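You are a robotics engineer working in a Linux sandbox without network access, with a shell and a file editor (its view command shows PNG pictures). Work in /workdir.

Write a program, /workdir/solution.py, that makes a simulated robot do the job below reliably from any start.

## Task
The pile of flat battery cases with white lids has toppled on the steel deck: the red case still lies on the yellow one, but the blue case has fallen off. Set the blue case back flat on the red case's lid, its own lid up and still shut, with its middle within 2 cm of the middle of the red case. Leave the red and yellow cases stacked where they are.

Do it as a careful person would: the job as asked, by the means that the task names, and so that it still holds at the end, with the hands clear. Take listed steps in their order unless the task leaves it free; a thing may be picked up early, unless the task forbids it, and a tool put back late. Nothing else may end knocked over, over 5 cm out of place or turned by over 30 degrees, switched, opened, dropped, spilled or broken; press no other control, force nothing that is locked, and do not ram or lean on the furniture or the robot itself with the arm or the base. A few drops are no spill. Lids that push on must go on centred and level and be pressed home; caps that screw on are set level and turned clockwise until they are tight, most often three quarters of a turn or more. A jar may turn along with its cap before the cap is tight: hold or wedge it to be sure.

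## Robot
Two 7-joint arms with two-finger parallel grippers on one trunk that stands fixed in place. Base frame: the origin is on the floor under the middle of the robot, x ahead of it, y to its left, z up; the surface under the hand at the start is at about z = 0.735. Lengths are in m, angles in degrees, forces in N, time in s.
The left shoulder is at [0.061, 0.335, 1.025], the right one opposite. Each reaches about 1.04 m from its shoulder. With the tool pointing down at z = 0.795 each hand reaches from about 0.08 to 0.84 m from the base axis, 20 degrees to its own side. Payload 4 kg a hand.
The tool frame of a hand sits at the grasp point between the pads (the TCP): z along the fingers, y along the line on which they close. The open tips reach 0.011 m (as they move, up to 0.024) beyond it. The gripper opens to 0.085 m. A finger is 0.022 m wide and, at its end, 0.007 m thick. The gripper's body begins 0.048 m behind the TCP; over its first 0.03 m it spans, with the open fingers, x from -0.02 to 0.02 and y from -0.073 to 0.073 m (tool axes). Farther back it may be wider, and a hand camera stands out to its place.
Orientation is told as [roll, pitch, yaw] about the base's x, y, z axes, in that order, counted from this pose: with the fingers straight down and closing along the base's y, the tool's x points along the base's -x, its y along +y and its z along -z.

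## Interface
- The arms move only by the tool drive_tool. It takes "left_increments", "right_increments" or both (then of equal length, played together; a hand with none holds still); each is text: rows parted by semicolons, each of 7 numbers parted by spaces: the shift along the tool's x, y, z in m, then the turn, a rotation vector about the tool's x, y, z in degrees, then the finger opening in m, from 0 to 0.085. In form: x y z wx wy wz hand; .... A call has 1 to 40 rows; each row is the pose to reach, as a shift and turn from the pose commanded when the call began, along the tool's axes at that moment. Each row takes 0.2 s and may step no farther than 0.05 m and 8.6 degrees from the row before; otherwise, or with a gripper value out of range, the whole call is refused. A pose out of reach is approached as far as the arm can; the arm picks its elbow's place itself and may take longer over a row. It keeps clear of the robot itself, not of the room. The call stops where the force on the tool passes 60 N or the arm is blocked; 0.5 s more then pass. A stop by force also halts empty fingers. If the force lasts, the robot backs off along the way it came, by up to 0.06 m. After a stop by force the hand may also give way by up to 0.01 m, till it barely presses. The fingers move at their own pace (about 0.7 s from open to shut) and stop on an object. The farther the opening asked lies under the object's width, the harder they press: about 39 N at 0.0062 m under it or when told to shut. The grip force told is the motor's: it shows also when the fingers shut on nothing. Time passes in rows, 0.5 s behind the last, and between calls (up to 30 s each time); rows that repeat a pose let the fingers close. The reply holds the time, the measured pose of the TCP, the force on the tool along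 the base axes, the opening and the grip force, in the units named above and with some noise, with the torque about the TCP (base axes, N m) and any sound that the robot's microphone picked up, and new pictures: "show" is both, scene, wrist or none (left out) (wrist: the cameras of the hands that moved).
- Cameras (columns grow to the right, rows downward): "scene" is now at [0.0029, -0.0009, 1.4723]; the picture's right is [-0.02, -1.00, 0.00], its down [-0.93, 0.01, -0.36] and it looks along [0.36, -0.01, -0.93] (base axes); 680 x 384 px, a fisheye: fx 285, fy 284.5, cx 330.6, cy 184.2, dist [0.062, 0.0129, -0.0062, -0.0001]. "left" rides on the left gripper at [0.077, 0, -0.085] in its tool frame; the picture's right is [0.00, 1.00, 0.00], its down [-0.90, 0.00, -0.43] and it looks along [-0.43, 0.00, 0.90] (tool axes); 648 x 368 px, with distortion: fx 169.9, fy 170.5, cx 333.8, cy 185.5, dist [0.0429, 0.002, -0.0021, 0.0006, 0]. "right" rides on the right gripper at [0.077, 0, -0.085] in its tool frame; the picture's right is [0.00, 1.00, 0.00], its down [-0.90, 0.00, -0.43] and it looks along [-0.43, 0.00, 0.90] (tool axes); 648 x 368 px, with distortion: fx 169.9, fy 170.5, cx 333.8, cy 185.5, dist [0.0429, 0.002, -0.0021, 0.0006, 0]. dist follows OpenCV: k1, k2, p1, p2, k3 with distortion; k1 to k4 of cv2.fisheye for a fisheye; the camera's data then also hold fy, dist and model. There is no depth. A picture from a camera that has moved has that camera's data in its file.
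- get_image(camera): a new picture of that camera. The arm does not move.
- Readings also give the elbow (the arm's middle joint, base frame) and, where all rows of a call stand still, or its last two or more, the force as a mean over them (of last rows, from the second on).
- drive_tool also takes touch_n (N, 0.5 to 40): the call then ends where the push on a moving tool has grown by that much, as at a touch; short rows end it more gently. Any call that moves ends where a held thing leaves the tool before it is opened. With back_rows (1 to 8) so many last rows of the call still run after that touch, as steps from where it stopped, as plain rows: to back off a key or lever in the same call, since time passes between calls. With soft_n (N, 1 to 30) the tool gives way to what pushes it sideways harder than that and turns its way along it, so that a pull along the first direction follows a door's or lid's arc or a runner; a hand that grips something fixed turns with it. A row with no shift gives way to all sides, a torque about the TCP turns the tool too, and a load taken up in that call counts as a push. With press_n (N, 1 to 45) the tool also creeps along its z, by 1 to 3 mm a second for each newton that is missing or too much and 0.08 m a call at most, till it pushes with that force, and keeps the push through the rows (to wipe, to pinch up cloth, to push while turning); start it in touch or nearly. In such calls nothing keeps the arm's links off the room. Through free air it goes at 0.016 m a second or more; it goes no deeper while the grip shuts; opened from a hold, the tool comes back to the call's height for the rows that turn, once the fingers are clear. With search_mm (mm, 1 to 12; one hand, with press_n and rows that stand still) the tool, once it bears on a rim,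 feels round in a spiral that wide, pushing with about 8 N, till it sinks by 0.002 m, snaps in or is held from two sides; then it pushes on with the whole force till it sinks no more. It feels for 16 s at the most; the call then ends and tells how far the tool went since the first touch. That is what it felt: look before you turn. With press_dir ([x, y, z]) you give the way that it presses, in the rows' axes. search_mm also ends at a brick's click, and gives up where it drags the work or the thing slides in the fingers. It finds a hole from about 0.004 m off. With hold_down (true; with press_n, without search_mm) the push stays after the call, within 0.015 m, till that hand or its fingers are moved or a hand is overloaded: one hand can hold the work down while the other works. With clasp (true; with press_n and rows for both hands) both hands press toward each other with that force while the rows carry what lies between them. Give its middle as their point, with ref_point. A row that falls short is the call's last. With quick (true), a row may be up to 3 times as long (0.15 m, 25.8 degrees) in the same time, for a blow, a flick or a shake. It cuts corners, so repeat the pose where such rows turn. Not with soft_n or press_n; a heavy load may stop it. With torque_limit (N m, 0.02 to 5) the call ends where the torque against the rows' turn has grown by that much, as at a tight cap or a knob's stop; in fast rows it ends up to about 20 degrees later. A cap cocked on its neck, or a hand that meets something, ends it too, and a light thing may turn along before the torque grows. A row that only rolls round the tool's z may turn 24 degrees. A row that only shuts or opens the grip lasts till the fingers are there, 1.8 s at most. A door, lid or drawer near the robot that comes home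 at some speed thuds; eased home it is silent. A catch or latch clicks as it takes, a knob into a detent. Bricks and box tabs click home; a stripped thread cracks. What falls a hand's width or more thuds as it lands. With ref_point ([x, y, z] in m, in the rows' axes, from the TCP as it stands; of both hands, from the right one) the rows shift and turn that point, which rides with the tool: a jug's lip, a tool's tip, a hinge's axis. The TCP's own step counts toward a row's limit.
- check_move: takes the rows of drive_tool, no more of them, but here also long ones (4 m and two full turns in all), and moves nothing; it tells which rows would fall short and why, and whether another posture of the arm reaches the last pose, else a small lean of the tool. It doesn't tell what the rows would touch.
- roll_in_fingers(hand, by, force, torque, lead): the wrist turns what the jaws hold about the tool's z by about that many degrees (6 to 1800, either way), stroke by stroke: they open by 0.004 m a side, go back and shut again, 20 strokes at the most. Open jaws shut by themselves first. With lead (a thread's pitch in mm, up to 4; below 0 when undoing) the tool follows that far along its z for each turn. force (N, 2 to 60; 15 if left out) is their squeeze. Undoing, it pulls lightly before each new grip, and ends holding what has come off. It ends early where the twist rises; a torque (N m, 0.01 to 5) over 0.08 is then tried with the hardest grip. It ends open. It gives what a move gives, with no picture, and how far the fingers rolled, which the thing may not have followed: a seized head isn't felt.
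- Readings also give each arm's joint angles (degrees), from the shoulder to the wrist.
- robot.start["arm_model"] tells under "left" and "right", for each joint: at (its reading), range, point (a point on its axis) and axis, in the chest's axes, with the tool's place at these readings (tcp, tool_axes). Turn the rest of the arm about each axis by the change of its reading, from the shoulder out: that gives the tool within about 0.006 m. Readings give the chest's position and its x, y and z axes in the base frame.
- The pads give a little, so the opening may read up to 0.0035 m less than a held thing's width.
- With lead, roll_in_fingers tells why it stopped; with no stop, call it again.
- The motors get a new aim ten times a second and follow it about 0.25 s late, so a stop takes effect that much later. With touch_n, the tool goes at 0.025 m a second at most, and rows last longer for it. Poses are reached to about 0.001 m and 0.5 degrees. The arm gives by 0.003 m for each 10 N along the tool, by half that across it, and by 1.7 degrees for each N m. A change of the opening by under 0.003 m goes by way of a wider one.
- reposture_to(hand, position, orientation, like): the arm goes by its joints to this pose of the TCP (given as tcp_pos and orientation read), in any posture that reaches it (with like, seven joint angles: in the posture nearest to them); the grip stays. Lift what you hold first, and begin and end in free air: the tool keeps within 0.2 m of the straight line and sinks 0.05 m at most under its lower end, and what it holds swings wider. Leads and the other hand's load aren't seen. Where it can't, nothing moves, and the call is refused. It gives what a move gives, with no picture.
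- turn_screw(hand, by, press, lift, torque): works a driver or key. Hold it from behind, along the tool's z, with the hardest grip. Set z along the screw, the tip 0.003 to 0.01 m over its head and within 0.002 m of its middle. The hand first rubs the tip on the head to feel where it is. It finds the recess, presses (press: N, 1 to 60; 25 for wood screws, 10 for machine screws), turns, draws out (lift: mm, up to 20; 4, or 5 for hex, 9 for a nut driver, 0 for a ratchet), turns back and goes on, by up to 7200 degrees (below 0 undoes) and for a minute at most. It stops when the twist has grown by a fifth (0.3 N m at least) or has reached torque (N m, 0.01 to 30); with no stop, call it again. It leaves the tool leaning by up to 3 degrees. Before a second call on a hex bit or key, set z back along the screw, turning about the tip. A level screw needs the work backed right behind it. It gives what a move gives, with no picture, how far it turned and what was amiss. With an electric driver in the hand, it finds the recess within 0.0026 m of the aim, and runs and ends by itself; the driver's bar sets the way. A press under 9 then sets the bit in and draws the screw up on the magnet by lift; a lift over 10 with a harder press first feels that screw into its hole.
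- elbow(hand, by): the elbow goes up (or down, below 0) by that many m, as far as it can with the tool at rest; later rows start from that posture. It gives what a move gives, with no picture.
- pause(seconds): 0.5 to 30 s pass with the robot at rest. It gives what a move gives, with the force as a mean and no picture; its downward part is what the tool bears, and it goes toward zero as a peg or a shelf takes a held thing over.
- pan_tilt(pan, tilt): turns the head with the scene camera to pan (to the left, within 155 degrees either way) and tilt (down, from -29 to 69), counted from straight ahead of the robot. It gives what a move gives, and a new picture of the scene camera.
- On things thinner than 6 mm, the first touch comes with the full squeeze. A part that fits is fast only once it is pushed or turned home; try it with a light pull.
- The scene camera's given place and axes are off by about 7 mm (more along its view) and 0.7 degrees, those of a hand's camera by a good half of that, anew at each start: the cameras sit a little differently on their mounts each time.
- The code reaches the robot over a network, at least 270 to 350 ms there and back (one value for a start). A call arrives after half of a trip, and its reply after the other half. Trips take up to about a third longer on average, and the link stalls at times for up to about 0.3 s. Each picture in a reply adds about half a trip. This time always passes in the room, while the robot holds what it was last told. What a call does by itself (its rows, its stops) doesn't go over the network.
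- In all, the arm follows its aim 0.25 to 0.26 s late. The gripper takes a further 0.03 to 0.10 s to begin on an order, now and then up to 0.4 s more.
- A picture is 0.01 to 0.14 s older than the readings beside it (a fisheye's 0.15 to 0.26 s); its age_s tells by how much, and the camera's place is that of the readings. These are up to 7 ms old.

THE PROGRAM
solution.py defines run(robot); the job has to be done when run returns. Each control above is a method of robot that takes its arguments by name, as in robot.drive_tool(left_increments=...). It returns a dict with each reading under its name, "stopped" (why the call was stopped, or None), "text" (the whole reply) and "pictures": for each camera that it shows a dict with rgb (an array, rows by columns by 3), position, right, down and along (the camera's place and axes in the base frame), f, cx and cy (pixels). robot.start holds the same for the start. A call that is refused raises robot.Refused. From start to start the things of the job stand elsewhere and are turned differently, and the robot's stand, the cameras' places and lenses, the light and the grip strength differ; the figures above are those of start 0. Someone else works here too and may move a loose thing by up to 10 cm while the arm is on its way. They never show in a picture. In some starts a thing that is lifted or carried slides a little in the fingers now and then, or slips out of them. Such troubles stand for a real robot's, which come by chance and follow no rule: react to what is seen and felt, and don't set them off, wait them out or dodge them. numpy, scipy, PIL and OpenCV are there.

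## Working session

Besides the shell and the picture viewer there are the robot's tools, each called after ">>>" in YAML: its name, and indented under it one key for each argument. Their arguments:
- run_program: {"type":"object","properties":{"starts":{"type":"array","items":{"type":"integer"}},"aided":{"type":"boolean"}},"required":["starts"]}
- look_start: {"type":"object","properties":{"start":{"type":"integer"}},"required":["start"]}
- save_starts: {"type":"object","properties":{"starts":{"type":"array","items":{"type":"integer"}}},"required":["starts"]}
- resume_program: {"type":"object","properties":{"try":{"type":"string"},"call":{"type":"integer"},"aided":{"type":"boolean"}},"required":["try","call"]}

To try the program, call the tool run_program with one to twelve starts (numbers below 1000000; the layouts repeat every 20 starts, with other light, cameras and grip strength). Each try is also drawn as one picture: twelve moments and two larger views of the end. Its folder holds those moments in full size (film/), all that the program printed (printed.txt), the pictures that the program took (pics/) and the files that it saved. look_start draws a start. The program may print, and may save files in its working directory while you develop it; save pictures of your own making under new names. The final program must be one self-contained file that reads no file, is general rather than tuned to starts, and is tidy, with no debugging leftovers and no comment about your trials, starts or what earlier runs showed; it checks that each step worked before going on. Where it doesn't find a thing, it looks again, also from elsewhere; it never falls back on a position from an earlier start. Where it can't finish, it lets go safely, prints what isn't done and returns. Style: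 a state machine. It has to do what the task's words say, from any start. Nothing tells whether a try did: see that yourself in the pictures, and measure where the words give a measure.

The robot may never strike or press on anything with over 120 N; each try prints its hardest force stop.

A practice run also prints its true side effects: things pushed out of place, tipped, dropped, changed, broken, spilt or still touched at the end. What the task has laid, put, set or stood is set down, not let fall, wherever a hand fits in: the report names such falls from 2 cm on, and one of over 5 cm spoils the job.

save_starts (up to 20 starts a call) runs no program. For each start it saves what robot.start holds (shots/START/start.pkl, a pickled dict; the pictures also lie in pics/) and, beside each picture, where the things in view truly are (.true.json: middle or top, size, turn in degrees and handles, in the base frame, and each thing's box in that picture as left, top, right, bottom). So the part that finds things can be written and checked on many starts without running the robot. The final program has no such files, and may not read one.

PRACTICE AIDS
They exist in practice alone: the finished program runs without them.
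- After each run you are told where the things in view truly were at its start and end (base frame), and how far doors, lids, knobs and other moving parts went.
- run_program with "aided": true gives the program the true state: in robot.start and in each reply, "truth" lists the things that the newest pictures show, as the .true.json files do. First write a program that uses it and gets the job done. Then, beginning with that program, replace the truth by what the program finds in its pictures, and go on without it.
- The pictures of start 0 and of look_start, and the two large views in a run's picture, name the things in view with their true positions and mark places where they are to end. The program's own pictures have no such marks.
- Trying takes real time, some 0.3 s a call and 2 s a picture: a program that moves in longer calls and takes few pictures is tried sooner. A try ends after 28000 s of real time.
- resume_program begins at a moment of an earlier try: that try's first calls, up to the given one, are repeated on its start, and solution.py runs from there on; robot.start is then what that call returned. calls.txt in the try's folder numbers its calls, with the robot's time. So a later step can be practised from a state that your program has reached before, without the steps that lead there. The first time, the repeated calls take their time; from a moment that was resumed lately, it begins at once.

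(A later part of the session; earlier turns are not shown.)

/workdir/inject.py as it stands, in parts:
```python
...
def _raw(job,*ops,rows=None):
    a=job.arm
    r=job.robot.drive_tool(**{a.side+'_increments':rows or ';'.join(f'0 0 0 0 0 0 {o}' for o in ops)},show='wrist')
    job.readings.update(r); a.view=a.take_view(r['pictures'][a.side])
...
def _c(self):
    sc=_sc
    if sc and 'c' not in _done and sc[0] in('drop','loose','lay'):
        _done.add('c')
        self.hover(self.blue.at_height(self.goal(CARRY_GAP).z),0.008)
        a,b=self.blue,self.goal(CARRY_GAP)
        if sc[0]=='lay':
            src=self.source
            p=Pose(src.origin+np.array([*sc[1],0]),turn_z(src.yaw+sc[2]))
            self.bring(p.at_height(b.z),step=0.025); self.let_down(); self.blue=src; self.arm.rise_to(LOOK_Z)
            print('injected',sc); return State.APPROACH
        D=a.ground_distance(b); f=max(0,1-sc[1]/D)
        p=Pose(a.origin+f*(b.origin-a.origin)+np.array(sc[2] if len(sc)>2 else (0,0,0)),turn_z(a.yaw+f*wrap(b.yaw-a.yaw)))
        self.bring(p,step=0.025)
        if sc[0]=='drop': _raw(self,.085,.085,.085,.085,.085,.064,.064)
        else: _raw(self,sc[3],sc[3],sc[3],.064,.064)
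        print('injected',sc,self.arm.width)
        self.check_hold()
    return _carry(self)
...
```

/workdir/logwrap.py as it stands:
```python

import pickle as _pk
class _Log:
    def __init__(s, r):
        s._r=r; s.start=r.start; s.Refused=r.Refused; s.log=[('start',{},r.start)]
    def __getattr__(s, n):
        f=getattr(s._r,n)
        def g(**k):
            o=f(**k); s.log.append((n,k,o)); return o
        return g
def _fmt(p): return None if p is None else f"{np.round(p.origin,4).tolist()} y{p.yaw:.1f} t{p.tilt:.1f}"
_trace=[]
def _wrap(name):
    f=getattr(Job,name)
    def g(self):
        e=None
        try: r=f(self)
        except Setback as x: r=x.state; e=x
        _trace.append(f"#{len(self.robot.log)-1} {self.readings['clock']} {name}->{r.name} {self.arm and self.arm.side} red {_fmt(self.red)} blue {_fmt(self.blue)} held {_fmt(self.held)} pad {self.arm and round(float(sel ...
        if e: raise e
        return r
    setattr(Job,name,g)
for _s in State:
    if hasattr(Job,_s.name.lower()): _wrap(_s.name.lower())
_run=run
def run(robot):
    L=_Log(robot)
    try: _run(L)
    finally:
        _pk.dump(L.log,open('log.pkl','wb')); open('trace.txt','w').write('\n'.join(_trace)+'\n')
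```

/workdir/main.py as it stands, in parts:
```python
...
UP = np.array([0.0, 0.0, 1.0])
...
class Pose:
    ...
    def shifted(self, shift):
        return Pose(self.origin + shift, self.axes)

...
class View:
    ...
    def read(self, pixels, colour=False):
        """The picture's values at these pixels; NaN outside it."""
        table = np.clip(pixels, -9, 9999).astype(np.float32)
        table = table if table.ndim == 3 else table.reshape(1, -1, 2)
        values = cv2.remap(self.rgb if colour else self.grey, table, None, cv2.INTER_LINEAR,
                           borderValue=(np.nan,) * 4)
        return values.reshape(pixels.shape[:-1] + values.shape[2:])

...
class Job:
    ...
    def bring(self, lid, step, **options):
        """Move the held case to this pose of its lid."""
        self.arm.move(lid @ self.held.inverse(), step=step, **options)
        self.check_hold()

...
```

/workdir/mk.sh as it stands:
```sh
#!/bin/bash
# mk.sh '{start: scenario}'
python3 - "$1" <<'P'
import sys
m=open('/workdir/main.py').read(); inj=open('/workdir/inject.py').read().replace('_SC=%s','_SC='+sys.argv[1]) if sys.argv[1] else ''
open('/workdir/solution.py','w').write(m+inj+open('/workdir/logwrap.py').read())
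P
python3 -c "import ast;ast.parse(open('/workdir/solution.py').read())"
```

>>> run_program:
  starts: [3,5,4,10,11,12,13,19]

```text
start 3: the program ran to its end; ended at 90 s after 34 calls; force stops 0; side effects: none; picture: runs/008_start3/film.png
truly, at the start (base frame, m): battery case middle [0.547, -0.18, 0.748], turned 130.0 degrees; battery case middle [0.542, 0.04, 0.778], turned 90.0 degrees; case lid middle [0.547, 0.04, 0.79], turned 90.0 degrees; tape measure middle [0.542, -0.36, 0.768], turned 90.0 degrees; case lid middle [0.547, 0.04, 0.76], turned 90.0 degrees; case lid middle [0.551, -0.177, 0.76], turned 130.0 degrees; battery case middle [0.542, 0.04, 0.748], turned 90.0 degrees; block battery middle [0.825, -0.308, 0.744], turned 84.0 degrees; block battery middle [0.823, -0.336, 0.744], turned 85.0 degrees; block battery middle [0.829, -0.28, 0.744], turned 84.0 degrees; block battery middle [0.82, -0.364, 0.744], turned 84.0 degrees; block battery middle [0.797, -0.433, 0.744], turned 90.0 degrees; block battery middle [0.798, -0.461, 0.744], turned 90.0 degrees; block battery middle [0.827, 0.09, 0.744], turned 114.0 degrees; block battery middle [0.824, -0.136, 0.744], turned 94.0 degrees; block battery middle [0.798, -0.489, 0.744], turned 90.0 degrees
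truly, at the end (base frame, m): battery case middle [0.542, 0.043, 0.808], turned -90.0 degrees; battery case middle [0.542, 0.041, 0.778], turned 90.0 degrees; case lid middle [0.537, 0.043, 0.82], turned -90.0 degrees; case lid middle [0.547, 0.041, 0.79], turned 90.0 degrees; case lid middle [0.547, 0.04, 0.76], turned 90.0 degrees; battery case middle [0.542, 0.041, 0.748], turned 90.0 degrees; block battery middle [0.827, 0.09, 0.744], turned 114.0 degrees; block battery middle [0.839, 0.065, 0.744], turned 115.0 degrees; block battery middle [0.845, 0.181, 0.744], turned 35.0 degrees; block battery middle [0.849, 0.038, 0.744], turned 113.0 degrees; block battery middle [0.85, 0.254, 0.744], turned 72.0 degrees; block battery middle [0.821, -0.052, 0.744], turned 93.0 degrees; block battery middle [0.862, 0.014, 0.744], turned 114.0 degrees; block battery middle [0.822, -0.08, 0.744], turned 93.0 degrees; block battery middle [0.858, 0.303, 0.744], turned 80.0 degrees; block battery middle [0.815, 0.367, 0.744], turned 125.0 degrees
injected ('drop', 0.11) 0.0644
The fingers are empty (opening 0.064 m); next: FIND_AGAIN
Done: the blue case lies shut on the red one, 1 mm off its middle.

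start 5: the program ran to its end; ended at 77 s after 32 calls; force stops 0; side effects: none; picture: runs/008_start5/film.png
truly, at the start (base frame, m): battery case middle [0.52, -0.032, 0.748], turned 130.0 degrees; battery case middle [0.515, 0.188, 0.778], turned 90.0 degrees; tape measure middle [0.515, -0.212, 0.768], turned 90.0 degrees; case lid middle [0.52, 0.188, 0.79], turned 90.0 degrees; case lid middle [0.524, -0.029, 0.76], turned 130.0 degrees; case lid middle [0.52, 0.188, 0.76], turned 90.0 degrees; battery case middle [0.515, 0.188, 0.748], turned 90.0 degrees; block battery middle [0.865, 0.417, 0.744], turned 125.0 degrees; block battery middle [0.874, -0.085, 0.744], turned 94.0 degrees; block battery middle [0.9, 0.304, 0.744], turned 72.0 degrees; block battery middle [0.895, 0.231, 0.744], turned 35.0 degrees; block battery middle [0.872, -0.058, 0.744], turned 93.0 degrees; block battery middle [0.879, -0.23, 0.744], turned 84.0 degrees; block battery middle [0.872, -0.03, 0.744], turned 93.0 degrees; block battery middle [0.908, 0.354, 0.744], turned 80.0 degrees; block battery middle [0.875, -0.258, 0.744], turned 84.0 degrees
truly, at the end (base frame, m): battery case middle [0.515, 0.189, 0.808], turned 90.0 degrees; battery case middle [0.515, 0.188, 0.778], turned 90.0 degrees; case lid middle [0.519, 0.189, 0.82], turned 90.0 degrees; case lid middle [0.519, 0.188, 0.79], turned 90.0 degrees; case lid middle [0.52, 0.188, 0.76], turned 90.0 degrees; battery case middle [0.515, 0.188, 0.748], turned 90.0 degrees; tape measure middle [0.515, -0.212, 0.768], turned 90.0 degrees; block battery middle [0.877, 0.14, 0.744], turned 114.0 degrees; block battery middle [0.871, -0.002, 0.744], turned 93.0 degrees; block battery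 middle [0.889, 0.115, 0.744], turned 115.0 degrees; block battery middle [0.872, -0.03, 0.744], turned 93.0 degrees; block battery middle [0.872, -0.058, 0.744], turned 93.0 degrees; block battery middle [0.847, -0.383, 0.744], turned 90.0 degrees; block battery middle [0.895, 0.231, 0.744], turned 35.0 degrees; block battery middle [0.874, -0.085, 0.744], turned 94.0 degrees; block battery middle [0.848, -0.411, 0.744], turned 90.0 degrees
injected ('drop', 0.1, (0.04, 0, 0)) 0.0647
The fingers are empty (opening 0.065 m); next: FIND_AGAIN
Done: the blue case lies shut on the red one, 2 mm off its middle.

start 4: the program ran to its end; ended at 85 s after 32 calls; force stops 0; side effects: none; picture: runs/008_start4/film.png
truly, at the start (base frame, m): battery case middle [0.47, -0.229, 0.748], turned 130.0 degrees; battery case middle [0.465, -0.009, 0.778], turned 90.0 degrees; tape measure middle [0.465, -0.409, 0.768], turned 90.0 degrees; case lid middle [0.47, -0.009, 0.79], turned 90.0 degrees; case lid middle [0.474, -0.226, 0.76], turned 130.0 degrees; block battery middle [0.797, -0.383, 0.744], turned 90.0 degrees; block battery middle [0.798, -0.411, 0.744], turned 90.0 degrees; block battery middle [0.798, -0.439, 0.744], turned 90.0 degrees; block battery middle [0.797, -0.467, 0.744], turned 90.0 degrees; case lid middle [0.47, -0.009, 0.76], turned 90.0 degrees; block battery middle [0.82, -0.313, 0.744], turned 84.0 degrees; battery case middle [0.465, -0.009, 0.748], turned 90.0 degrees; block battery middle [0.823, -0.286, 0.744], turned 85.0 degrees; block battery middle [0.825, -0.258, 0.744], turned 84.0 degrees; block battery middle [0.829, -0.23, 0.744], turned 84.0 degrees; block battery middle [0.824, -0.085, 0.744], turned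 94.0 degrees
truly, at the end (base frame, m): battery case middle [0.468, -0.005, 0.808], turned 90.0 degrees; battery case middle [0.465, -0.009, 0.778], turned 90.0 degrees; case lid middle [0.473, -0.005, 0.82], turned 90.0 degrees; case lid middle [0.47, -0.009, 0.79], turned 90.0 degrees; case lid middle [0.47, -0.009, 0.76], turned 90.0 degrees; battery case middle [0.465, -0.009, 0.748], turned 90.0 degrees; block battery middle [0.827, 0.14, 0.744], turned 114.0 degrees; block battery middle [0.821, -0.002, 0.744], turned 93.0 degrees; block battery middle [0.822, -0.03, 0.744], turned 93.0 degrees; block battery middle [0.839, 0.115, 0.744], turned 115.0 degrees; block battery middle [0.849, 0.089, 0.744], turned 113.0 degrees; block battery middle [0.822, -0.058, 0.744], turned 93.0 degrees; block battery middle [0.824, -0.085, 0.744], turned 94.0 degrees; block battery middle [0.862, 0.064, 0.744], turned 114.0 degrees; block battery middle [0.845, 0.231, 0.744], turned 35.0 degrees
injected ('drop', 0.04, (0.018, 0, 0)) 0.0644
The fingers are empty (opening 0.064 m); next: FIND_AGAIN
Done: the blue case lies shut on the red one, 3 mm off its middle.

start 10: the program ran to its end; ended at 69 s after 26 calls; force stops 0; side effects: none; picture: runs/008_start10/film.png
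truly, at the start (base frame, m): battery case middle [0.47, -0.293, 0.748], turned 130.0 degrees; battery case middle [0.465, -0.073, 0.778], turned 90.0 degrees; case lid middle [0.47, -0.073, 0.79], turned 90.0 degrees; case lid middle [0.47, -0.073, 0.76], turned 90.0 degrees; battery case middle [0.465, -0.073, 0.748], turned 90.0 degrees; tape measure middle [0.465, -0.473, 0.768], turned 90.0 degrees; case lid middle [0.474, -0.29, 0.76], turned 130.0 degrees; block battery middle [0.797, -0.517, 0.744], turned 90.0 degrees; block battery middle [0.798, -0.489, 0.744], turned 90.0 degrees; block battery middle [0.798, -0.461, 0.744], turned 90.0 degrees; block battery middle [0.797, -0.433, 0.744], turned 90.0 degrees; block battery middle [0.821, -0.052, 0.744], turned 93.0 degrees; block battery middle [0.827, 0.09, 0.744], turned 114.0 degrees; block battery middle [0.822, -0.08, 0.744], turned 93.0 degrees; block battery middle [0.839, 0.065, 0.744], turned 115.0 degrees; block battery middle [0.822, -0.108, 0.744], turned 93.0 degrees
truly, at the end (base frame, m): battery case middle [0.467, -0.073, 0.808], turned 90.0 degrees; battery case middle [0.465, -0.073, 0.778], turned 90.0 degrees; case lid middle [0.472, -0.073, 0.82], turned 90.0 degrees; case lid middle [0.47, -0.073, 0.79], turned 90.0 degrees; case lid middle [0.47, -0.073, 0.76], turned 90.0 degrees; battery case middle [0.465, -0.073, 0.748], turned 90.0 degrees; tape measure middle [0.465, -0.473, 0.768], turned 90.0 degrees; block battery middle [0.824, -0.136, 0.744], turned 94.0 degrees; block battery middle [0.822, -0.108, 0.744], turned 93.0 degrees; block battery middle [0.822, -0.08, 0.744], turned 93.0 degrees; block battery middle [0.821, -0.052, 0.744], turned 93.0 degrees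; block battery middle [0.829, -0.28, 0.744], turned 84.0 degrees; block battery middle [0.825, -0.308, 0.744], turned 84.0 degrees; block battery middle [0.823, -0.336, 0.744], turned 85.0 degrees; block battery middle [0.82, -0.364, 0.744], turned 84.0 degrees
injected ('slide', 0.008, 0.008, 14) 0.0727
err 0.0008436603433617829 0.5674200375691507
Done: the blue case lies shut on the red one, 2 mm off its middle.

start 11: the program ran to its end; ended at 57 s after 24 calls; force stops 0; side effects: none; picture: runs/008_start11/film.png
truly, at the start (base frame, m): battery case middle [0.507, -0.08, 0.748], turned 130.0 degrees; battery case middle [0.502, 0.14, 0.778], turned 90.0 degrees; case lid middle [0.511, -0.077, 0.76], turned 130.0 degrees; case lid middle [0.507, 0.14, 0.79], turned 90.0 degrees; tape measure middle [0.502, -0.26, 0.768], turned 90.0 degrees; case lid middle [0.507, 0.14, 0.76], turned 90.0 degrees; battery case middle [0.502, 0.14, 0.748], turned 90.0 degrees; block battery middle [0.845, 0.281, 0.744], turned 35.0 degrees; block battery middle [0.815, 0.467, 0.744], turned 125.0 degrees; block battery middle [0.85, 0.354, 0.744], turned 72.0 degrees; block battery middle [0.827, 0.19, 0.744], turned 114.0 degrees; block battery middle [0.858, 0.404, 0.744], turned 80.0 degrees; block battery middle [0.829, -0.18, 0.744], turned 84.0 degrees; block battery middle [0.825, -0.208, 0.744], turned 84.0 degrees; block battery middle [0.823, -0.236, 0.744], turned 85.0 degrees; block battery middle [0.839, 0.165, 0.744], turned 115.0 degrees
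truly, at the end (base frame, m): battery case middle [0.503, 0.138, 0.808], turned 90.0 degrees; battery case middle [0.502, 0.14, 0.778], turned 90.0 degrees; case lid middle [0.508, 0.138, 0.82], turned 90.0 degrees; case lid middle [0.507, 0.14, 0.79], turned 90.0 degrees; case lid middle [0.507, 0.14, 0.76], turned 90.0 degrees; battery case middle [0.502, 0.14, 0.748], turned 90.0 degrees; tape measure middle [0.502, -0.26, 0.768], turned 90.0 degrees; block battery middle [0.821, 0.048, 0.744], turned 93.0 degrees; block battery middle [0.822, 0.02, 0.744], turned 93.0 degrees; block battery middle [0.822, -0.008, 0.744], turned 93.0 degrees; block battery middle [0.824, -0.035, 0.744], turned 94.0 degrees; block battery middle [0.798, -0.361, 0.744], turned 90.0 degrees; block battery middle [0.797, -0.333, 0.744], turned 90.0 degrees; block battery middle [0.798, -0.389, 0.744], turned 90.0 degrees; block battery middle [0.827, 0.19, 0.744], turned 114.0 degrees; block battery middle [0.839, 0.165, 0.744], turned 115.0 degrees
injected ('slide', -0.003, 0.006, -12) 0.0731
err 0.0007347498059461109 0.30035922693655026
Done: the blue case lies shut on the red one, 1 mm off its middle.

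start 12: the program ran to its end; ended at 106 s after 39 calls; force stops 0; side effects: none; picture: runs/008_start12/film.png
truly, at the start (base frame, m): battery case middle [0.47, -0.216, 0.748], turned 130.0 degrees; battery case middle [0.465, 0.004, 0.778], turned 90.0 degrees; case lid middle [0.47, 0.004, 0.79], turned 90.0 degrees; case lid middle [0.47, 0.004, 0.76], turned 90.0 degrees; battery case middle [0.465, 0.004, 0.748], turned 90.0 degrees; tape measure middle [0.465, -0.396, 0.768], turned 90.0 degrees; case lid middle [0.474, -0.213, 0.76], turned 130.0 degrees; block battery middle [0.797, -0.467, 0.744], turned 90.0 degrees; block battery middle [0.798, -0.439, 0.744], turned 90.0 degrees; block battery middle [0.798, -0.411, 0.744], turned 90.0 degrees; block battery middle [0.797, -0.383, 0.744], turned 90.0 degrees; block battery middle [0.82, -0.313, 0.744], turned 84.0 degrees; block battery middle [0.823, -0.286, 0.744], turned 85.0 degrees; block battery middle [0.825, -0.258, 0.744], turned 84.0 degrees; block battery middle [0.829, -0.23, 0.744], turned 84.0 degrees; block battery middle [0.821, -0.002, 0.744], turned 93.0 degrees
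truly, at the end (base frame, m): battery case middle [0.465, 0.007, 0.808], turned 91.0 degrees; battery case middle [0.465, 0.004, 0.778], turned 90.0 degrees; case lid middle [0.47, 0.007, 0.82], turned 91.0 degrees; case lid middle [0.47, 0.004, 0.79], turned 90.0 degrees; case lid middle [0.47, 0.004, 0.76], turned 90.0 degrees; battery case middle [0.465, 0.004, 0.748], turned 90.0 degrees; block battery middle [0.827, 0.14, 0.744], turned 114.0 degrees; block battery middle [0.821, -0.002, 0.744], turned 93.0 degrees; block battery middle [0.839, 0.115, 0.744], turned 115.0 degrees; block battery middle [0.822, -0.03, 0.744], turned 93.0 degrees; block battery middle [0.849, 0.089, 0.744], turned 113.0 degrees; block battery middle [0.822, -0.058, 0.744], turned 93.0 degrees; block battery middle [0.862, 0.064, 0.744], turned 114.0 degrees; block battery middle [0.824, -0.085, 0.744], turned 94.0 degrees; block battery middle [0.845, 0.231, 0.744], turned 35.0 degrees
injected ('lay', (0.0, -0.07), -30)
The blue case does not show where it should be; next: FIND_AGAIN
Done: the blue case lies shut on the red one, 3 mm off its middle.

start 13: the program ran to its end; ended at 99 s after 38 calls; force stops 0; side effects: none; picture: runs/008_start13/film.png
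truly, at the start (base frame, m): battery case middle [0.418, -0.13, 0.748], turned 130.0 degrees; battery case middle [0.413, 0.09, 0.778], turned 90.0 degrees; case lid middle [0.418, 0.09, 0.79], turned 90.0 degrees; tape measure middle [0.413, -0.31, 0.768], turned 90.0 degrees; case lid middle [0.418, 0.09, 0.76], turned 90.0 degrees; battery case middle [0.413, 0.09, 0.748], turned 90.0 degrees; case lid middle [0.422, -0.127, 0.76], turned 130.0 degrees; block battery middle [0.797, -0.383, 0.744], turned 90.0 degrees; block battery middle [0.798, -0.411, 0.744], turned 90.0 degrees; block battery middle [0.82, -0.313, 0.744], turned 84.0 degrees; block battery middle [0.798, -0.439, 0.744], turned 90.0 degrees; block battery middle [0.823, -0.286, 0.744], turned 85.0 degrees; block battery middle [0.797, -0.467, 0.744], turned 90.0 degrees; block battery middle [0.825, -0.258, 0.744], turned 84.0 degrees; block battery middle [0.829, -0.23, 0.744], turned 84.0 degrees; block battery middle [0.827, 0.14, 0.744], turned 114.0 degrees
truly, at the end (base frame, m): battery case middle [0.415, 0.087, 0.808], turned 90.0 degrees; battery case middle [0.413, 0.09, 0.778], turned 90.0 degrees; case lid middle [0.42, 0.087, 0.82], turned 90.0 degrees; case lid middle [0.418, 0.09, 0.79], turned 90.0 degrees; case lid middle [0.418, 0.09, 0.76], turned 90.0 degrees; battery case middle [0.413, 0.09, 0.748], turned 90.0 degrees; tape measure middle [0.413, -0.31, 0.768], turned 90.0 degrees; block battery middle [0.815, 0.417, 0.744], turned 125.0 degrees; camera light switch middle [0.376, 0.766, 1.02], turned to 25.0 degrees (shut -25.0, open 25.0); block battery middle [0.832, 0.457, 0.744], turned 40.0 degrees; block battery middle [0.85, 0.304, 0.744], turned 72.0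 degrees; block battery middle [0.858, 0.354, 0.744], turned 80.0 degrees; block battery middle [0.821, -0.002, 0.744], turned 93.0 degrees; block battery middle [0.822, -0.03, 0.744], turned 93.0 degrees; block battery middle [0.845, 0.231, 0.744], turned 35.0 degrees; block battery middle [0.822, -0.058, 0.744], turned 93.0 degrees
truly, parts that move: camera light switch turns from -25 (shut) to 25 (open) degrees: 25 at the start, 25 to 25 on the way, 25 at the end
injected ('lay', (0.03, 0.08), -40)
The blue case does not show where it should be; next: FIND_AGAIN
Done: the blue case lies shut on the red one, 3 mm off its middle.

start 19: the program ran to its end; ended at 57 s after 21 calls; force stops 0; side effects: none; picture: runs/008_start19/film.png
truly, at the start (base frame, m): battery case middle [0.642, -0.18, 0.748], turned 130.0 degrees; battery case middle [0.637, 0.04, 0.778], turned 90.0 degrees; case lid middle [0.646, -0.177, 0.76], turned 130.0 degrees; tape measure middle [0.637, -0.36, 0.768], turned 90.0 degrees; case lid middle [0.642, 0.04, 0.79], turned 90.0 degrees; case lid middle [0.642, 0.04, 0.76], turned 90.0 degrees; battery case middle [0.637, 0.04, 0.748], turned 90.0 degrees
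truly, at the end (base frame, m): battery case middle [0.639, 0.041, 0.808], turned 91.0 degrees; battery case middle [0.637, 0.04, 0.778], turned 90.0 degrees; case lid middle [0.643, 0.041, 0.82], turned 91.0 degrees; case lid middle [0.642, 0.04, 0.79], turned 90.0 degrees; case lid middle [0.642, 0.04, 0.76], turned 90.0 degrees; battery case middle [0.637, 0.04, 0.748], turned 90.0 degrees; block battery middle [0.877, 0.09, 0.744], turned 114.0 degrees; block battery middle [0.889, 0.065, 0.744], turned 115.0 degrees; block battery middle [0.895, 0.181, 0.744], turned 35.0 degrees; block battery middle [0.899, 0.038, 0.744], turned 113.0 degrees; block battery middle [0.871, -0.052, 0.744], turned 93.0 degrees; block battery middle [0.912, 0.014, 0.744], turned 114.0 degrees; block battery middle [0.872, -0.08, 0.744], turned 93.0 degrees; block battery middle [0.9, 0.254, 0.744], turned 72.0 degrees; block battery middle [0.908, 0.303, 0.744], turned 80.0 degrees; block battery middle [0.874, -0.136, 0.744], turned 94.0 degrees
Done: the blue case lies shut on the red one, 0 mm off its middle.
```

View /workdir/runs/008_start3/film.png

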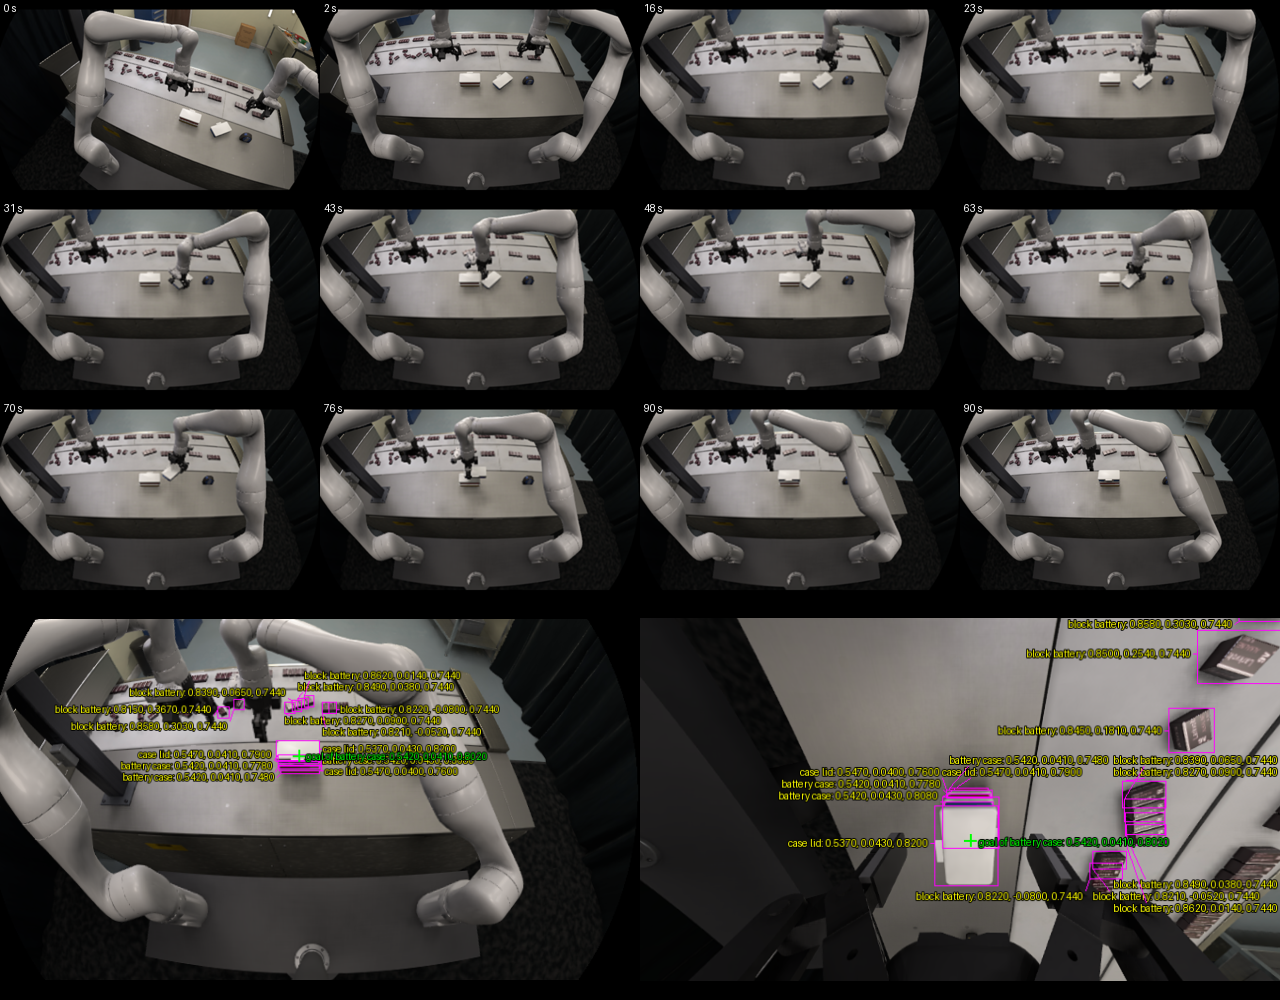

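```bash
cd /workdir && python3 - <<'E'
s=open('inject.py').read()
s=s.replace("sc[0] in('drop','loose','lay')","sc[0] in('drop','loose','lay','hang')").replace("        else: _raw(self,sc[3]","        elif sc[0]=='hang':\n            self.bring(self.blue.shifted(-0.014*UP),step=0.01); _raw(self,.085,.085,.085,.064,.064)\n        else: _raw(self,sc[3]")
open('inject.py','w').write(s)
E
./mk.sh "{3:('hang',0.11),0:('drop',0.12),1:('drop',0.1),2:('drop',0.085),6:('drop',0.065,(0.03,0,0)),7:('drop',0.22),19:('lay',(0.09,0.0),0),14:('lay',(-0.02,-0.085),0),16:('lay',(0.0,0.072),0),17:('lay',(0.06,0.075),45)}"
```

```text
(no output)
```

>>> run_program:
  starts: [3,0,1,2,6,7,19,14,16,17]

```text
start 3: the program ran to its end; ended at 91 s after 37 calls; force stops 0; side effects: none; picture: runs/009_start3/film.png
truly, at the start (base frame, m): battery case middle [0.547, -0.18, 0.748], turned 130.0 degrees; battery case middle [0.542, 0.04, 0.778], turned 90.0 degrees; case lid middle [0.547, 0.04, 0.79], turned 90.0 degrees; tape measure middle [0.542, -0.36, 0.768], turned 90.0 degrees; case lid middle [0.547, 0.04, 0.76], turned 90.0 degrees; case lid middle [0.551, -0.177, 0.76], turned 130.0 degrees; battery case middle [0.542, 0.04, 0.748], turned 90.0 degrees; block battery middle [0.825, -0.308, 0.744], turned 84.0 degrees; block battery middle [0.823, -0.336, 0.744], turned 85.0 degrees; block battery middle [0.829, -0.28, 0.744], turned 84.0 degrees; block battery middle [0.82, -0.364, 0.744], turned 84.0 degrees; block battery middle [0.797, -0.433, 0.744], turned 90.0 degrees; block battery middle [0.798, -0.461, 0.744], turned 90.0 degrees; block battery middle [0.827, 0.09, 0.744], turned 114.0 degrees; block battery middle [0.824, -0.136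, 0.744], turned 94.0 degrees; block battery middle [0.798, -0.489, 0.744], turned 90.0 degrees
truly, at the end (base frame, m): battery case middle [0.543, 0.044, 0.808], turned 91.0 degrees; battery case middle [0.543, 0.042, 0.778], turned 91.0 degrees; case lid middle [0.547, 0.044, 0.82], turned 91.0 degrees; case lid middle [0.547, 0.042, 0.79], turned 91.0 degrees; case lid middle [0.547, 0.04, 0.76], turned 90.0 degrees; battery case middle [0.542, 0.04, 0.748], turned 90.0 degrees; block battery middle [0.827, 0.09, 0.744], turned 114.0 degrees; block battery middle [0.839, 0.065, 0.744], turned 115.0 degrees; block battery middle [0.845, 0.181, 0.744], turned 35.0 degrees; block battery middle [0.849, 0.038, 0.744], turned 113.0 degrees; block battery middle [0.85, 0.254, 0.744], turned 72.0 degrees; block battery middle [0.821, -0.052, 0.744], turned 93.0 degrees; block battery middle [0.862, 0.014, 0.744], turned 114.0 degrees; block battery middle [0.822, -0.08, 0.744], turned 93.0 degrees; block battery middle [0.858, 0.303, 0.744], turned 80.0 degrees; block battery middle [0.815, 0.367, 0.744], turned 125.0 degrees
injected ('hang', 0.11) 0.0756
The case does not sit as it should in the fingers; next: LET_DOWN
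Done: the blue case lies shut on the red one, 1 mm off its middle.

start 0: the program ran to its end; ended at 90 s after 36 calls; force stops 0; side effects: none; picture: runs/009_start0/film.png
truly, at the start (base frame, m): battery case middle [0.47, -0.223, 0.748], turned 130.0 degrees; battery case middle [0.465, -0.003, 0.778], turned 90.0 degrees; case lid middle [0.47, -0.003, 0.79], turned 90.0 degrees; case lid middle [0.47, -0.003, 0.76], turned 90.0 degrees; battery case middle [0.465, -0.003, 0.748], turned 90.0 degrees; tape measure middle [0.465, -0.403, 0.768], turned 90.0 degrees; case lid middle [0.474, -0.22, 0.76], turned 130.0 degrees; block battery middle [0.821, 0.048, 0.744], turned 93.0 degrees; block battery middle [0.827, 0.19, 0.744], turned 114.0 degrees; block battery middle [0.822, 0.02, 0.744], turned 93.0 degrees; block battery middle [0.839, 0.165, 0.744], turned 115.0 degrees; block battery middle [0.849, 0.139, 0.744], turned 113.0 degrees; block battery middle [0.822, -0.008, 0.744], turned 93.0 degrees; block battery middle [0.862, 0.114, 0.744], turned 114.0 degrees; block battery middle [0.824, -0.035, 0.744], turned 94.0 degrees; block battery middle [0.845, 0.281, 0.744], turned 35.0 degrees
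truly, at the end (base frame, m): battery case middle [0.464, 0.001, 0.808], turned 89.0 degrees; battery case middle [0.465, -0.001, 0.778], turned 90.0 degrees; case lid middle [0.468, 0.001, 0.82], turned 89.0 degrees; case lid middle [0.47, -0.001, 0.79], turned 90.0 degrees; case lid middle [0.47, -0.003, 0.76], turned 90.0 degrees; battery case middle [0.465, -0.003, 0.748], turned 90.0 degrees; tape measure middle [0.465, -0.403, 0.768], turned 90.0 degrees; block battery middle [0.824, -0.035, 0.744], turned 94.0 degrees; block battery middle [0.822, -0.008, 0.744], turned 93.0 degrees; block battery middle [0.822, 0.02, 0.744], turned 93.0 degrees; block battery middle [0.829, -0.18, 0.744], turned 84.0 degrees; block battery middle [0.827, 0.19, 0.744], turned 114.0 degrees; block battery middle [0.825, -0.208, 0.744], turned 84.0 degrees; block battery middle [0.821, 0.048, 0.744], turned 93.0 degrees; block battery middle [0.845, 0.281, 0.744], turned 35.0 degrees; block battery middle [0.823, -0.236, 0.744], turned 85.0 degrees
injected ('drop', 0.12) 0.0646
The fingers are empty (opening 0.065 m); next: FIND_AGAIN
Done: the blue case lies shut on the red one, 4 mm off its middle.

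start 1: the program ran to its end; ended at 92 s after 35 calls; force stops 0; side effects: none; picture: runs/009_start1/film.png
truly, at the start (base frame, m): battery case middle [0.394, -0.18, 0.748], turned 130.0 degrees; battery case middle [0.389, 0.04, 0.778], turned 90.0 degrees; case lid middle [0.394, 0.04, 0.79], turned 90.0 degrees; tape measure middle [0.389, -0.36, 0.768], turned 90.0 degrees; case lid middle [0.394, 0.04, 0.76], turned 90.0 degrees; battery case middle [0.389, 0.04, 0.748], turned 90.0 degrees; case lid middle [0.398, -0.177, 0.76], turned 130.0 degrees; block battery middle [0.877, 0.09, 0.744], turned 114.0 degrees; block battery middle [0.889, 0.065, 0.744], turned 115.0 degrees; block battery middle [0.871, -0.052, 0.744], turned 93.0 degrees; block battery middle [0.899, 0.039, 0.744], turned 113.0 degrees; block battery middle [0.895, 0.181, 0.744], turned 35.0 degrees
truly, at the end (base frame, m): battery case middle [0.389, 0.042, 0.808], turned 90.0 degrees; battery case middle [0.389, 0.041, 0.778], turned 90.0 degrees; case lid middle [0.394, 0.042, 0.82], turned 90.0 degrees; case lid middle [0.394, 0.041, 0.79], turned 90.0 degrees; case lid middle [0.394, 0.04, 0.76], turned 90.0 degrees; battery case middle [0.389, 0.04, 0.748], turned 90.0 degrees; camera light switch middle [0.426, 0.716, 1.02], turned to 25.0 degrees (shut -25.0, open 25.0); block battery middle [0.865, 0.367, 0.744], turned 125.0 degrees
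truly, parts that move: camera light switch turns from -25 (shut) to 25 (open) degrees: 25 at the start, 25 to 25 on the way, 25 at the end
injected ('drop', 0.1) 0.0646
The fingers are empty (opening 0.065 m); next: FIND_AGAIN
Done: the blue case lies shut on the red one, 0 mm off its middle.

start 2: the program ran to its end; ended at 84 s after 34 calls; force stops 0; side effects: none; picture: runs/009_start2/film.png
truly, at the start (base frame, m): battery case middle [0.47, -0.165, 0.748], turned 130.0 degrees; battery case middle [0.465, 0.055, 0.778], turned 90.0 degrees; tape measure middle [0.465, -0.345, 0.768], turned 90.0 degrees; case lid middle [0.47, 0.055, 0.79], turned 90.0 degrees; case lid middle [0.47, 0.055, 0.76], turned 90.0 degrees; case lid middle [0.474, -0.162, 0.76], turned 130.0 degrees; battery case middle [0.465, 0.055, 0.748], turned 90.0 degrees; block battery middle [0.797, -0.383, 0.744], turned 90.0 degrees; block battery middle [0.82, -0.314, 0.744], turned 84.0 degrees; block battery middle [0.823, -0.286, 0.744], turned 85.0 degrees; block battery middle [0.798, -0.411, 0.744], turned 90.0 degrees; block battery middle [0.825, -0.258, 0.744], turned 84.0 degrees; block battery middle [0.829, -0.23, 0.744], turned 84.0 degrees; block battery middle [0.798, -0.439, 0.744], turned 90.0 degrees; block battery middle [0.797, -0.467, 0.744], turned 90.0 degrees; block battery middle [0.827, 0.14, 0.744], turned 114.0 degrees
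truly, at the end (base frame, m): battery case middle [0.465, 0.057, 0.808], turned 89.0 degrees; battery case middle [0.466, 0.056, 0.778], turned 89.0 degrees; case lid middle [0.47, 0.057, 0.82], turned 89.0 degrees; case lid middle [0.471, 0.056, 0.79], turned 89.0 degrees; case lid middle [0.47, 0.055, 0.76], turned 90.0 degrees; battery case middle [0.465, 0.055, 0.748], turned 90.0 degrees; block battery middle [0.827, 0.14, 0.744], turned 114.0 degrees; block battery middle [0.839, 0.115, 0.744], turned 115.0 degrees; block battery middle [0.815, 0.417, 0.744], turned 125.0 degrees; block battery middle [0.821, -0.002, 0.744], turned 93.0 degrees; block battery middle [0.849, 0.088, 0.744], turned 113.0 degrees; block battery middle [0.845, 0.231, 0.744], turned 35.0 degrees; block battery middle [0.822, -0.03, 0.744], turned 93.0 degrees; block battery middle [0.85, 0.304, 0.744], turned 72.0 degrees; block battery middle [0.832, 0.457, 0.744], turned 40.0 degrees; block battery middle [0.862, 0.064, 0.744], turned 114.0 degrees
injected ('drop', 0.085) 0.0643
The fingers are empty (opening 0.064 m); next: FIND_AGAIN
Done: the blue case lies shut on the red one, 1 mm off its middle.

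start 6: the program ran to its end; ended at 87 s after 30 calls; force stops 0; side effects: case doesn't lie flat; picture: runs/009_start6/film.png
truly, at the start (base frame, m): battery case middle [0.47, -0.102, 0.748], turned 130.0 degrees; battery case middle [0.465, 0.118, 0.778], turned 90.0 degrees; case lid middle [0.47, 0.118, 0.79], turned 90.0 degrees; case lid middle [0.47, 0.118, 0.76], turned 90.0 degrees; tape measure middle [0.465, -0.282, 0.768], turned 90.0 degrees; battery case middle [0.465, 0.118, 0.748], turned 90.0 degrees; case lid middle [0.474, -0.099, 0.76], turned 130.0 degrees; block battery middle [0.827, 0.09, 0.744], turned 114.0 degrees; block battery middle [0.845, 0.181, 0.744], turned 35.0 degrees; block battery middle [0.85, 0.254, 0.744], turned 72.0 degrees; block battery middle [0.839, 0.065, 0.744], turned 115.0 degrees
truly, at the end (base frame, m): battery case middle [0.529, 0.057, 0.764], turned 74.0 degrees; battery case middle [0.449, 0.126, 0.778], turned 75.0 degrees; case lid middle [0.539, 0.054, 0.772], turned 74.0 degrees; case lid middle [0.453, 0.125, 0.79], turned 75.0 degrees; case lid middle [0.469, 0.118, 0.76], turned 90.0 degrees; tape measure middle [0.465, -0.282, 0.768], turned 90.0 degrees; battery case middle [0.465, 0.118, 0.748], turned 90.0 degrees; block battery middle [0.824, -0.135, 0.744], turned 94.0 degrees; block battery middle [0.822, -0.108, 0.744], turned 93.0 degrees; block battery middle [0.827, 0.09, 0.744], turned 114.0 degrees; block battery middle [0.822, -0.08, 0.744], turned 93.0 degrees; block battery middle [0.845, 0.181, 0.744], turned 35.0 degrees; block battery middle [0.821, -0.052, 0.744], turned 93.0 degrees; block battery middle [0.829, -0.28, 0.744], turned 84.0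 degrees; block battery middle [0.839, 0.065, 0.744], turned 115.0 degrees; block battery middle [0.85, 0.254, 0.744], turned 72.0 degrees
truly, parts that move: camera light switch turns from -25 (shut) to 25 (open) degrees: 25 at the start, 25 to 25 on the way, 25 at the end
injected ('drop', 0.065, (0.03, 0, 0)) 0.0645
The fingers are empty (opening 0.065 m); next: FIND_AGAIN
The blue case is not to be seen; next: FAILED
Not done: the blue case is not confirmed to lie flat and centred on the red one.

start 7: the program ran to its end; ended at 93 s after 36 calls; force stops 0; side effects: none; picture: runs/009_start7/film.png
truly, at the start (base frame, m): battery case middle [0.556, -0.13, 0.748], turned 130.0 degrees; battery case middle [0.551, 0.09, 0.778], turned 90.0 degrees; case lid middle [0.556, 0.09, 0.79], turned 90.0 degrees; case lid middle [0.556, 0.09, 0.76], turned 90.0 degrees; battery case middle [0.551, 0.09, 0.748], turned 90.0 degrees; tape measure middle [0.551, -0.31, 0.768], turned 90.0 degrees; case lid middle [0.56, -0.127, 0.76], turned 130.0 degrees; block battery middle [0.827, 0.14, 0.744], turned 114.0 degrees; block battery middle [0.839, 0.115, 0.744], turned 115.0 degrees; block battery middle [0.849, 0.089, 0.744], turned 113.0 degrees; block battery middle [0.845, 0.231, 0.744], turned 35.0 degrees; block battery middle [0.821, -0.002, 0.744], turned 93.0 degrees; block battery middle [0.822, -0.03, 0.744], turned 93.0 degrees; block battery middle [0.862, 0.064, 0.744], turned 114.0 degrees; block battery middle [0.85, 0.304, 0.744], turned 72.0 degrees; block battery middle [0.822, -0.058, 0.744], turned 93.0 degrees
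truly, at the end (base frame, m): battery case middle [0.55, 0.09, 0.808], turned -91.0 degrees; battery case middle [0.551, 0.09, 0.778], turned 90.0 degrees; case lid middle [0.546, 0.09, 0.82], turned -91.0 degrees; case lid middle [0.556, 0.09, 0.79], turned 90.0 degrees; case lid middle [0.556, 0.09, 0.76], turned 90.0 degrees; battery case middle [0.551, 0.09, 0.748], turned 90.0 degrees; block battery middle [0.827, 0.14, 0.744], turned 114.0 degrees; block battery middle [0.839, 0.115, 0.744], turned 115.0 degrees; block battery middle [0.845, 0.231, 0.744], turned 35.0 degrees; block battery middle [0.849, 0.089, 0.744], turned 113.0 degrees; block battery middle [0.821, -0.002, 0.744], turned 93.0 degrees; block battery middle [0.85, 0.304, 0.744], turned 72.0 degrees; block battery middle [0.862, 0.064, 0.744], turned 114.0 degrees; block battery middle [0.822, -0.03, 0.744], turned 93.0 degrees; block battery middle [0.858, 0.354, 0.744], turned 80.0 degrees; block battery middle [0.815, 0.417, 0.744], turned 125.0 degrees
injected ('drop', 0.22) 0.0647
The fingers are empty (opening 0.065 m); next: FIND_AGAIN
Done: the blue case lies shut on the red one, 1 mm off its middle.

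start 19: the program ran to its end; ended at 114 s after 46 calls; force stops 0; side effects: none; picture: runs/009_start19/film.png
truly, at the start (base frame, m): battery case middle [0.642, -0.18, 0.748], turned 130.0 degrees; battery case middle [0.637, 0.04, 0.778], turned 90.0 degrees; case lid middle [0.646, -0.177, 0.76], turned 130.0 degrees; tape measure middle [0.637, -0.36, 0.768], turned 90.0 degrees; case lid middle [0.642, 0.04, 0.79], turned 90.0 degrees; case lid middle [0.642, 0.04, 0.76], turned 90.0 degrees; battery case middle [0.637, 0.04, 0.748], turned 90.0 degrees
truly, at the end (base frame, m): battery case middle [0.638, 0.041, 0.808], turned 90.0 degrees; battery case middle [0.637, 0.04, 0.778], turned 90.0 degrees; case lid middle [0.643, 0.041, 0.82], turned 90.0 degrees; case lid middle [0.642, 0.04, 0.79], turned 90.0 degrees; case lid middle [0.642, 0.04, 0.76], turned 90.0 degrees; battery case middle [0.637, 0.04, 0.748], turned 90.0 degrees; block battery middle [0.877, 0.09, 0.744], turned 114.0 degrees; block battery middle [0.889, 0.065, 0.744], turned 115.0 degrees; block battery middle [0.895, 0.181, 0.744], turned 35.0 degrees; block battery middle [0.899, 0.038, 0.744], turned 113.0 degrees; block battery middle [0.871, -0.052, 0.744], turned 93.0 degrees; block battery middle [0.912, 0.014, 0.744], turned 114.0 degrees; block battery middle [0.872, -0.08, 0.744], turned 93.0 degrees; block battery middle [0.9, 0.254, 0.744], turned 72.0 degrees; block battery middle [0.872, -0.108, 0.744], turned 93.0 degrees; block battery middle [0.908, 0.303, 0.744], turned 80.0 degrees
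injected ('lay', (0.09, 0.0), 0)
The blue case does not show where it should be; next: FIND_AGAIN
The blue case did not stay where it was laid; next: FIND_AGAIN
Done: the blue case lies shut on the red one, 1 mm off its middle.

start 14: the program ran to its end; ended at 105 s after 40 calls; force stops 0; side effects: none; picture: runs/009_start14/film.png
truly, at the start (base frame, m): battery case middle [0.47, -0.322, 0.748], turned 130.0 degrees; battery case middle [0.465, -0.102, 0.778], turned 90.0 degrees; case lid middle [0.47, -0.102, 0.79], turned 90.0 degrees; case lid middle [0.47, -0.102, 0.76], turned 90.0 degrees; battery case middle [0.465, -0.102, 0.748], turned 90.0 degrees; tape measure middle [0.465, -0.502, 0.768], turned 90.0 degrees; case lid middle [0.474, -0.319, 0.76], turned 130.0 degrees; block battery middle [0.821, -0.002, 0.744], turned 93.0 degrees; block battery middle [0.822, -0.03, 0.744], turned 93.0 degrees; block battery middle [0.822, -0.058, 0.744], turned 93.0 degrees; block battery middle [0.824, -0.086, 0.744], turned 94.0 degrees; block battery middle [0.797, -0.467, 0.744], turned 90.0 degrees; block battery middle [0.798, -0.439, 0.744], turned 90.0 degrees; block battery middle [0.827, 0.14, 0.744], turned 114.0 degrees; block battery middle [0.839, 0.115, 0.744], turned 115.0 degrees; block battery middle [0.849, 0.088, 0.744], turned 113.0 degrees
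truly, at the end (base frame, m): battery case middle [0.465, -0.103, 0.808], turned 90.0 degrees; battery case middle [0.465, -0.102, 0.778], turned 90.0 degrees; case lid middle [0.47, -0.103, 0.82], turned 90.0 degrees; case lid middle [0.47, -0.102, 0.79], turned 90.0 degrees; case lid middle [0.47, -0.102, 0.76], turned 90.0 degrees; battery case middle [0.465, -0.102, 0.748], turned 90.0 degrees; block battery middle [0.821, -0.002, 0.744], turned 93.0 degrees; block battery middle [0.822, -0.03, 0.744], turned 93.0 degrees; block battery middle [0.822, -0.058, 0.744], turned 93.0 degrees; block battery middle [0.824, -0.086, 0.744], turned 94.0 degrees; block battery middle [0.827, 0.14, 0.744], turned 114.0 degrees; block battery middle [0.839, 0.115, 0.744], turned 115.0 degrees; block battery middle [0.849, 0.088, 0.744], turned 113.0 degrees; block battery middle [0.862, 0.064, 0.744], turned 114.0 degrees
injected ('lay', (-0.02, -0.085), 0)
The blue case does not show where it should be; next: FIND_AGAIN
Done: the blue case lies shut on the red one, 2 mm off its middle.

start 16: the program ran to its end; ended at 94 s after 38 calls; force stops 0; side effects: none; picture: runs/009_start16/film.png
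truly, at the start (base frame, m): battery case middle [0.47, -0.08, 0.748], turned 130.0 degrees; battery case middle [0.465, 0.14, 0.778], turned 90.0 degrees; case lid middle [0.47, 0.14, 0.79], turned 90.0 degrees; tape measure middle [0.465, -0.26, 0.768], turned 90.0 degrees; case lid middle [0.47, 0.14, 0.76], turned 90.0 degrees; battery case middle [0.465, 0.14, 0.748], turned 90.0 degrees; case lid middle [0.474, -0.077, 0.76], turned 130.0 degrees; block battery middle [0.829, -0.28, 0.744], turned 84.0 degrees; block battery middle [0.824, -0.135, 0.744], turned 94.0 degrees; block battery middle [0.825, -0.308, 0.744], turned 84.0 degrees; block battery middle [0.845, 0.181, 0.744], turned 35.0 degrees
truly, at the end (base frame, m): battery case middle [0.467, 0.141, 0.808], turned 90.0 degrees; battery case middle [0.465, 0.14, 0.778], turned 90.0 degrees; case lid middle [0.472, 0.141, 0.82], turned 90.0 degrees; case lid middle [0.47, 0.14, 0.79], turned 90.0 degrees; case lid middle [0.47, 0.14, 0.76], turned 90.0 degrees; battery case middle [0.465, 0.14, 0.748], turned 90.0 degrees; tape measure middle [0.465, -0.26, 0.768], turned 90.0 degrees; block battery middle [0.827, 0.09, 0.744], turned 114.0 degrees; block battery middle [0.821, -0.052, 0.744], turned 93.0 degrees; block battery middle [0.839, 0.065, 0.744], turned 115.0 degrees; block battery middle [0.822, -0.08, 0.744], turned 93.0 degrees; block battery middle [0.849, 0.039, 0.744], turned 113.0 degrees; block battery middle [0.798, -0.433, 0.744], turned 90.0 degrees; block battery middle [0.822, -0.108, 0.744], turned 93.0 degrees; block battery middle [0.798, -0.461, 0.744], turned 90.0 degrees; block battery middle [0.862, 0.014, 0.744], turned 114.0 degrees
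injected ('lay', (0.0, 0.072), 0)
The blue case does not show where it should be; next: FIND_AGAIN
Done: the blue case lies shut on the red one, 3 mm off its middle.

start 17: the program ran to its end; ended at 98 s after 38 calls; force stops 0; side effects: none; picture: runs/009_start17/film.png
truly, at the start (base frame, m): battery case middle [0.445, -0.08, 0.748], turned 130.0 degrees; battery case middle [0.44, 0.14, 0.778], turned 90.0 degrees; tape measure middle [0.44, -0.26, 0.768], turned 90.0 degrees; case lid middle [0.449, -0.077, 0.76], turned 130.0 degrees; case lid middle [0.445, 0.14, 0.79], turned 90.0 degrees; case lid middle [0.445, 0.14, 0.76], turned 90.0 degrees; battery case middle [0.44, 0.14, 0.748], turned 90.0 degrees
truly, at the end (base frame, m): battery case middle [0.44, 0.141, 0.808], turned 90.0 degrees; battery case middle [0.44, 0.14, 0.778], turned 90.0 degrees; case lid middle [0.445, 0.141, 0.82], turned 90.0 degrees; case lid middle [0.445, 0.14, 0.79], turned 90.0 degrees; case lid middle [0.445, 0.14, 0.76], turned 90.0 degrees; battery case middle [0.44, 0.14, 0.748], turned 90.0 degrees; tape measure middle [0.44, -0.26, 0.768], turned 90.0 degrees; block battery middle [0.847, -0.333, 0.744], turned 90.0 degrees; block battery middle [0.848, -0.361, 0.744], turned 90.0 degrees; block battery middle [0.848, -0.389, 0.744], turned 90.0 degrees; block battery middle [0.847, -0.417, 0.744], turned 90.0 degrees
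injected ('lay', (0.06, 0.075), 45)
The blue case does not show where it should be; next: FIND_AGAIN
Done: the blue case lies shut on the red one, 1 mm off its middle.
```

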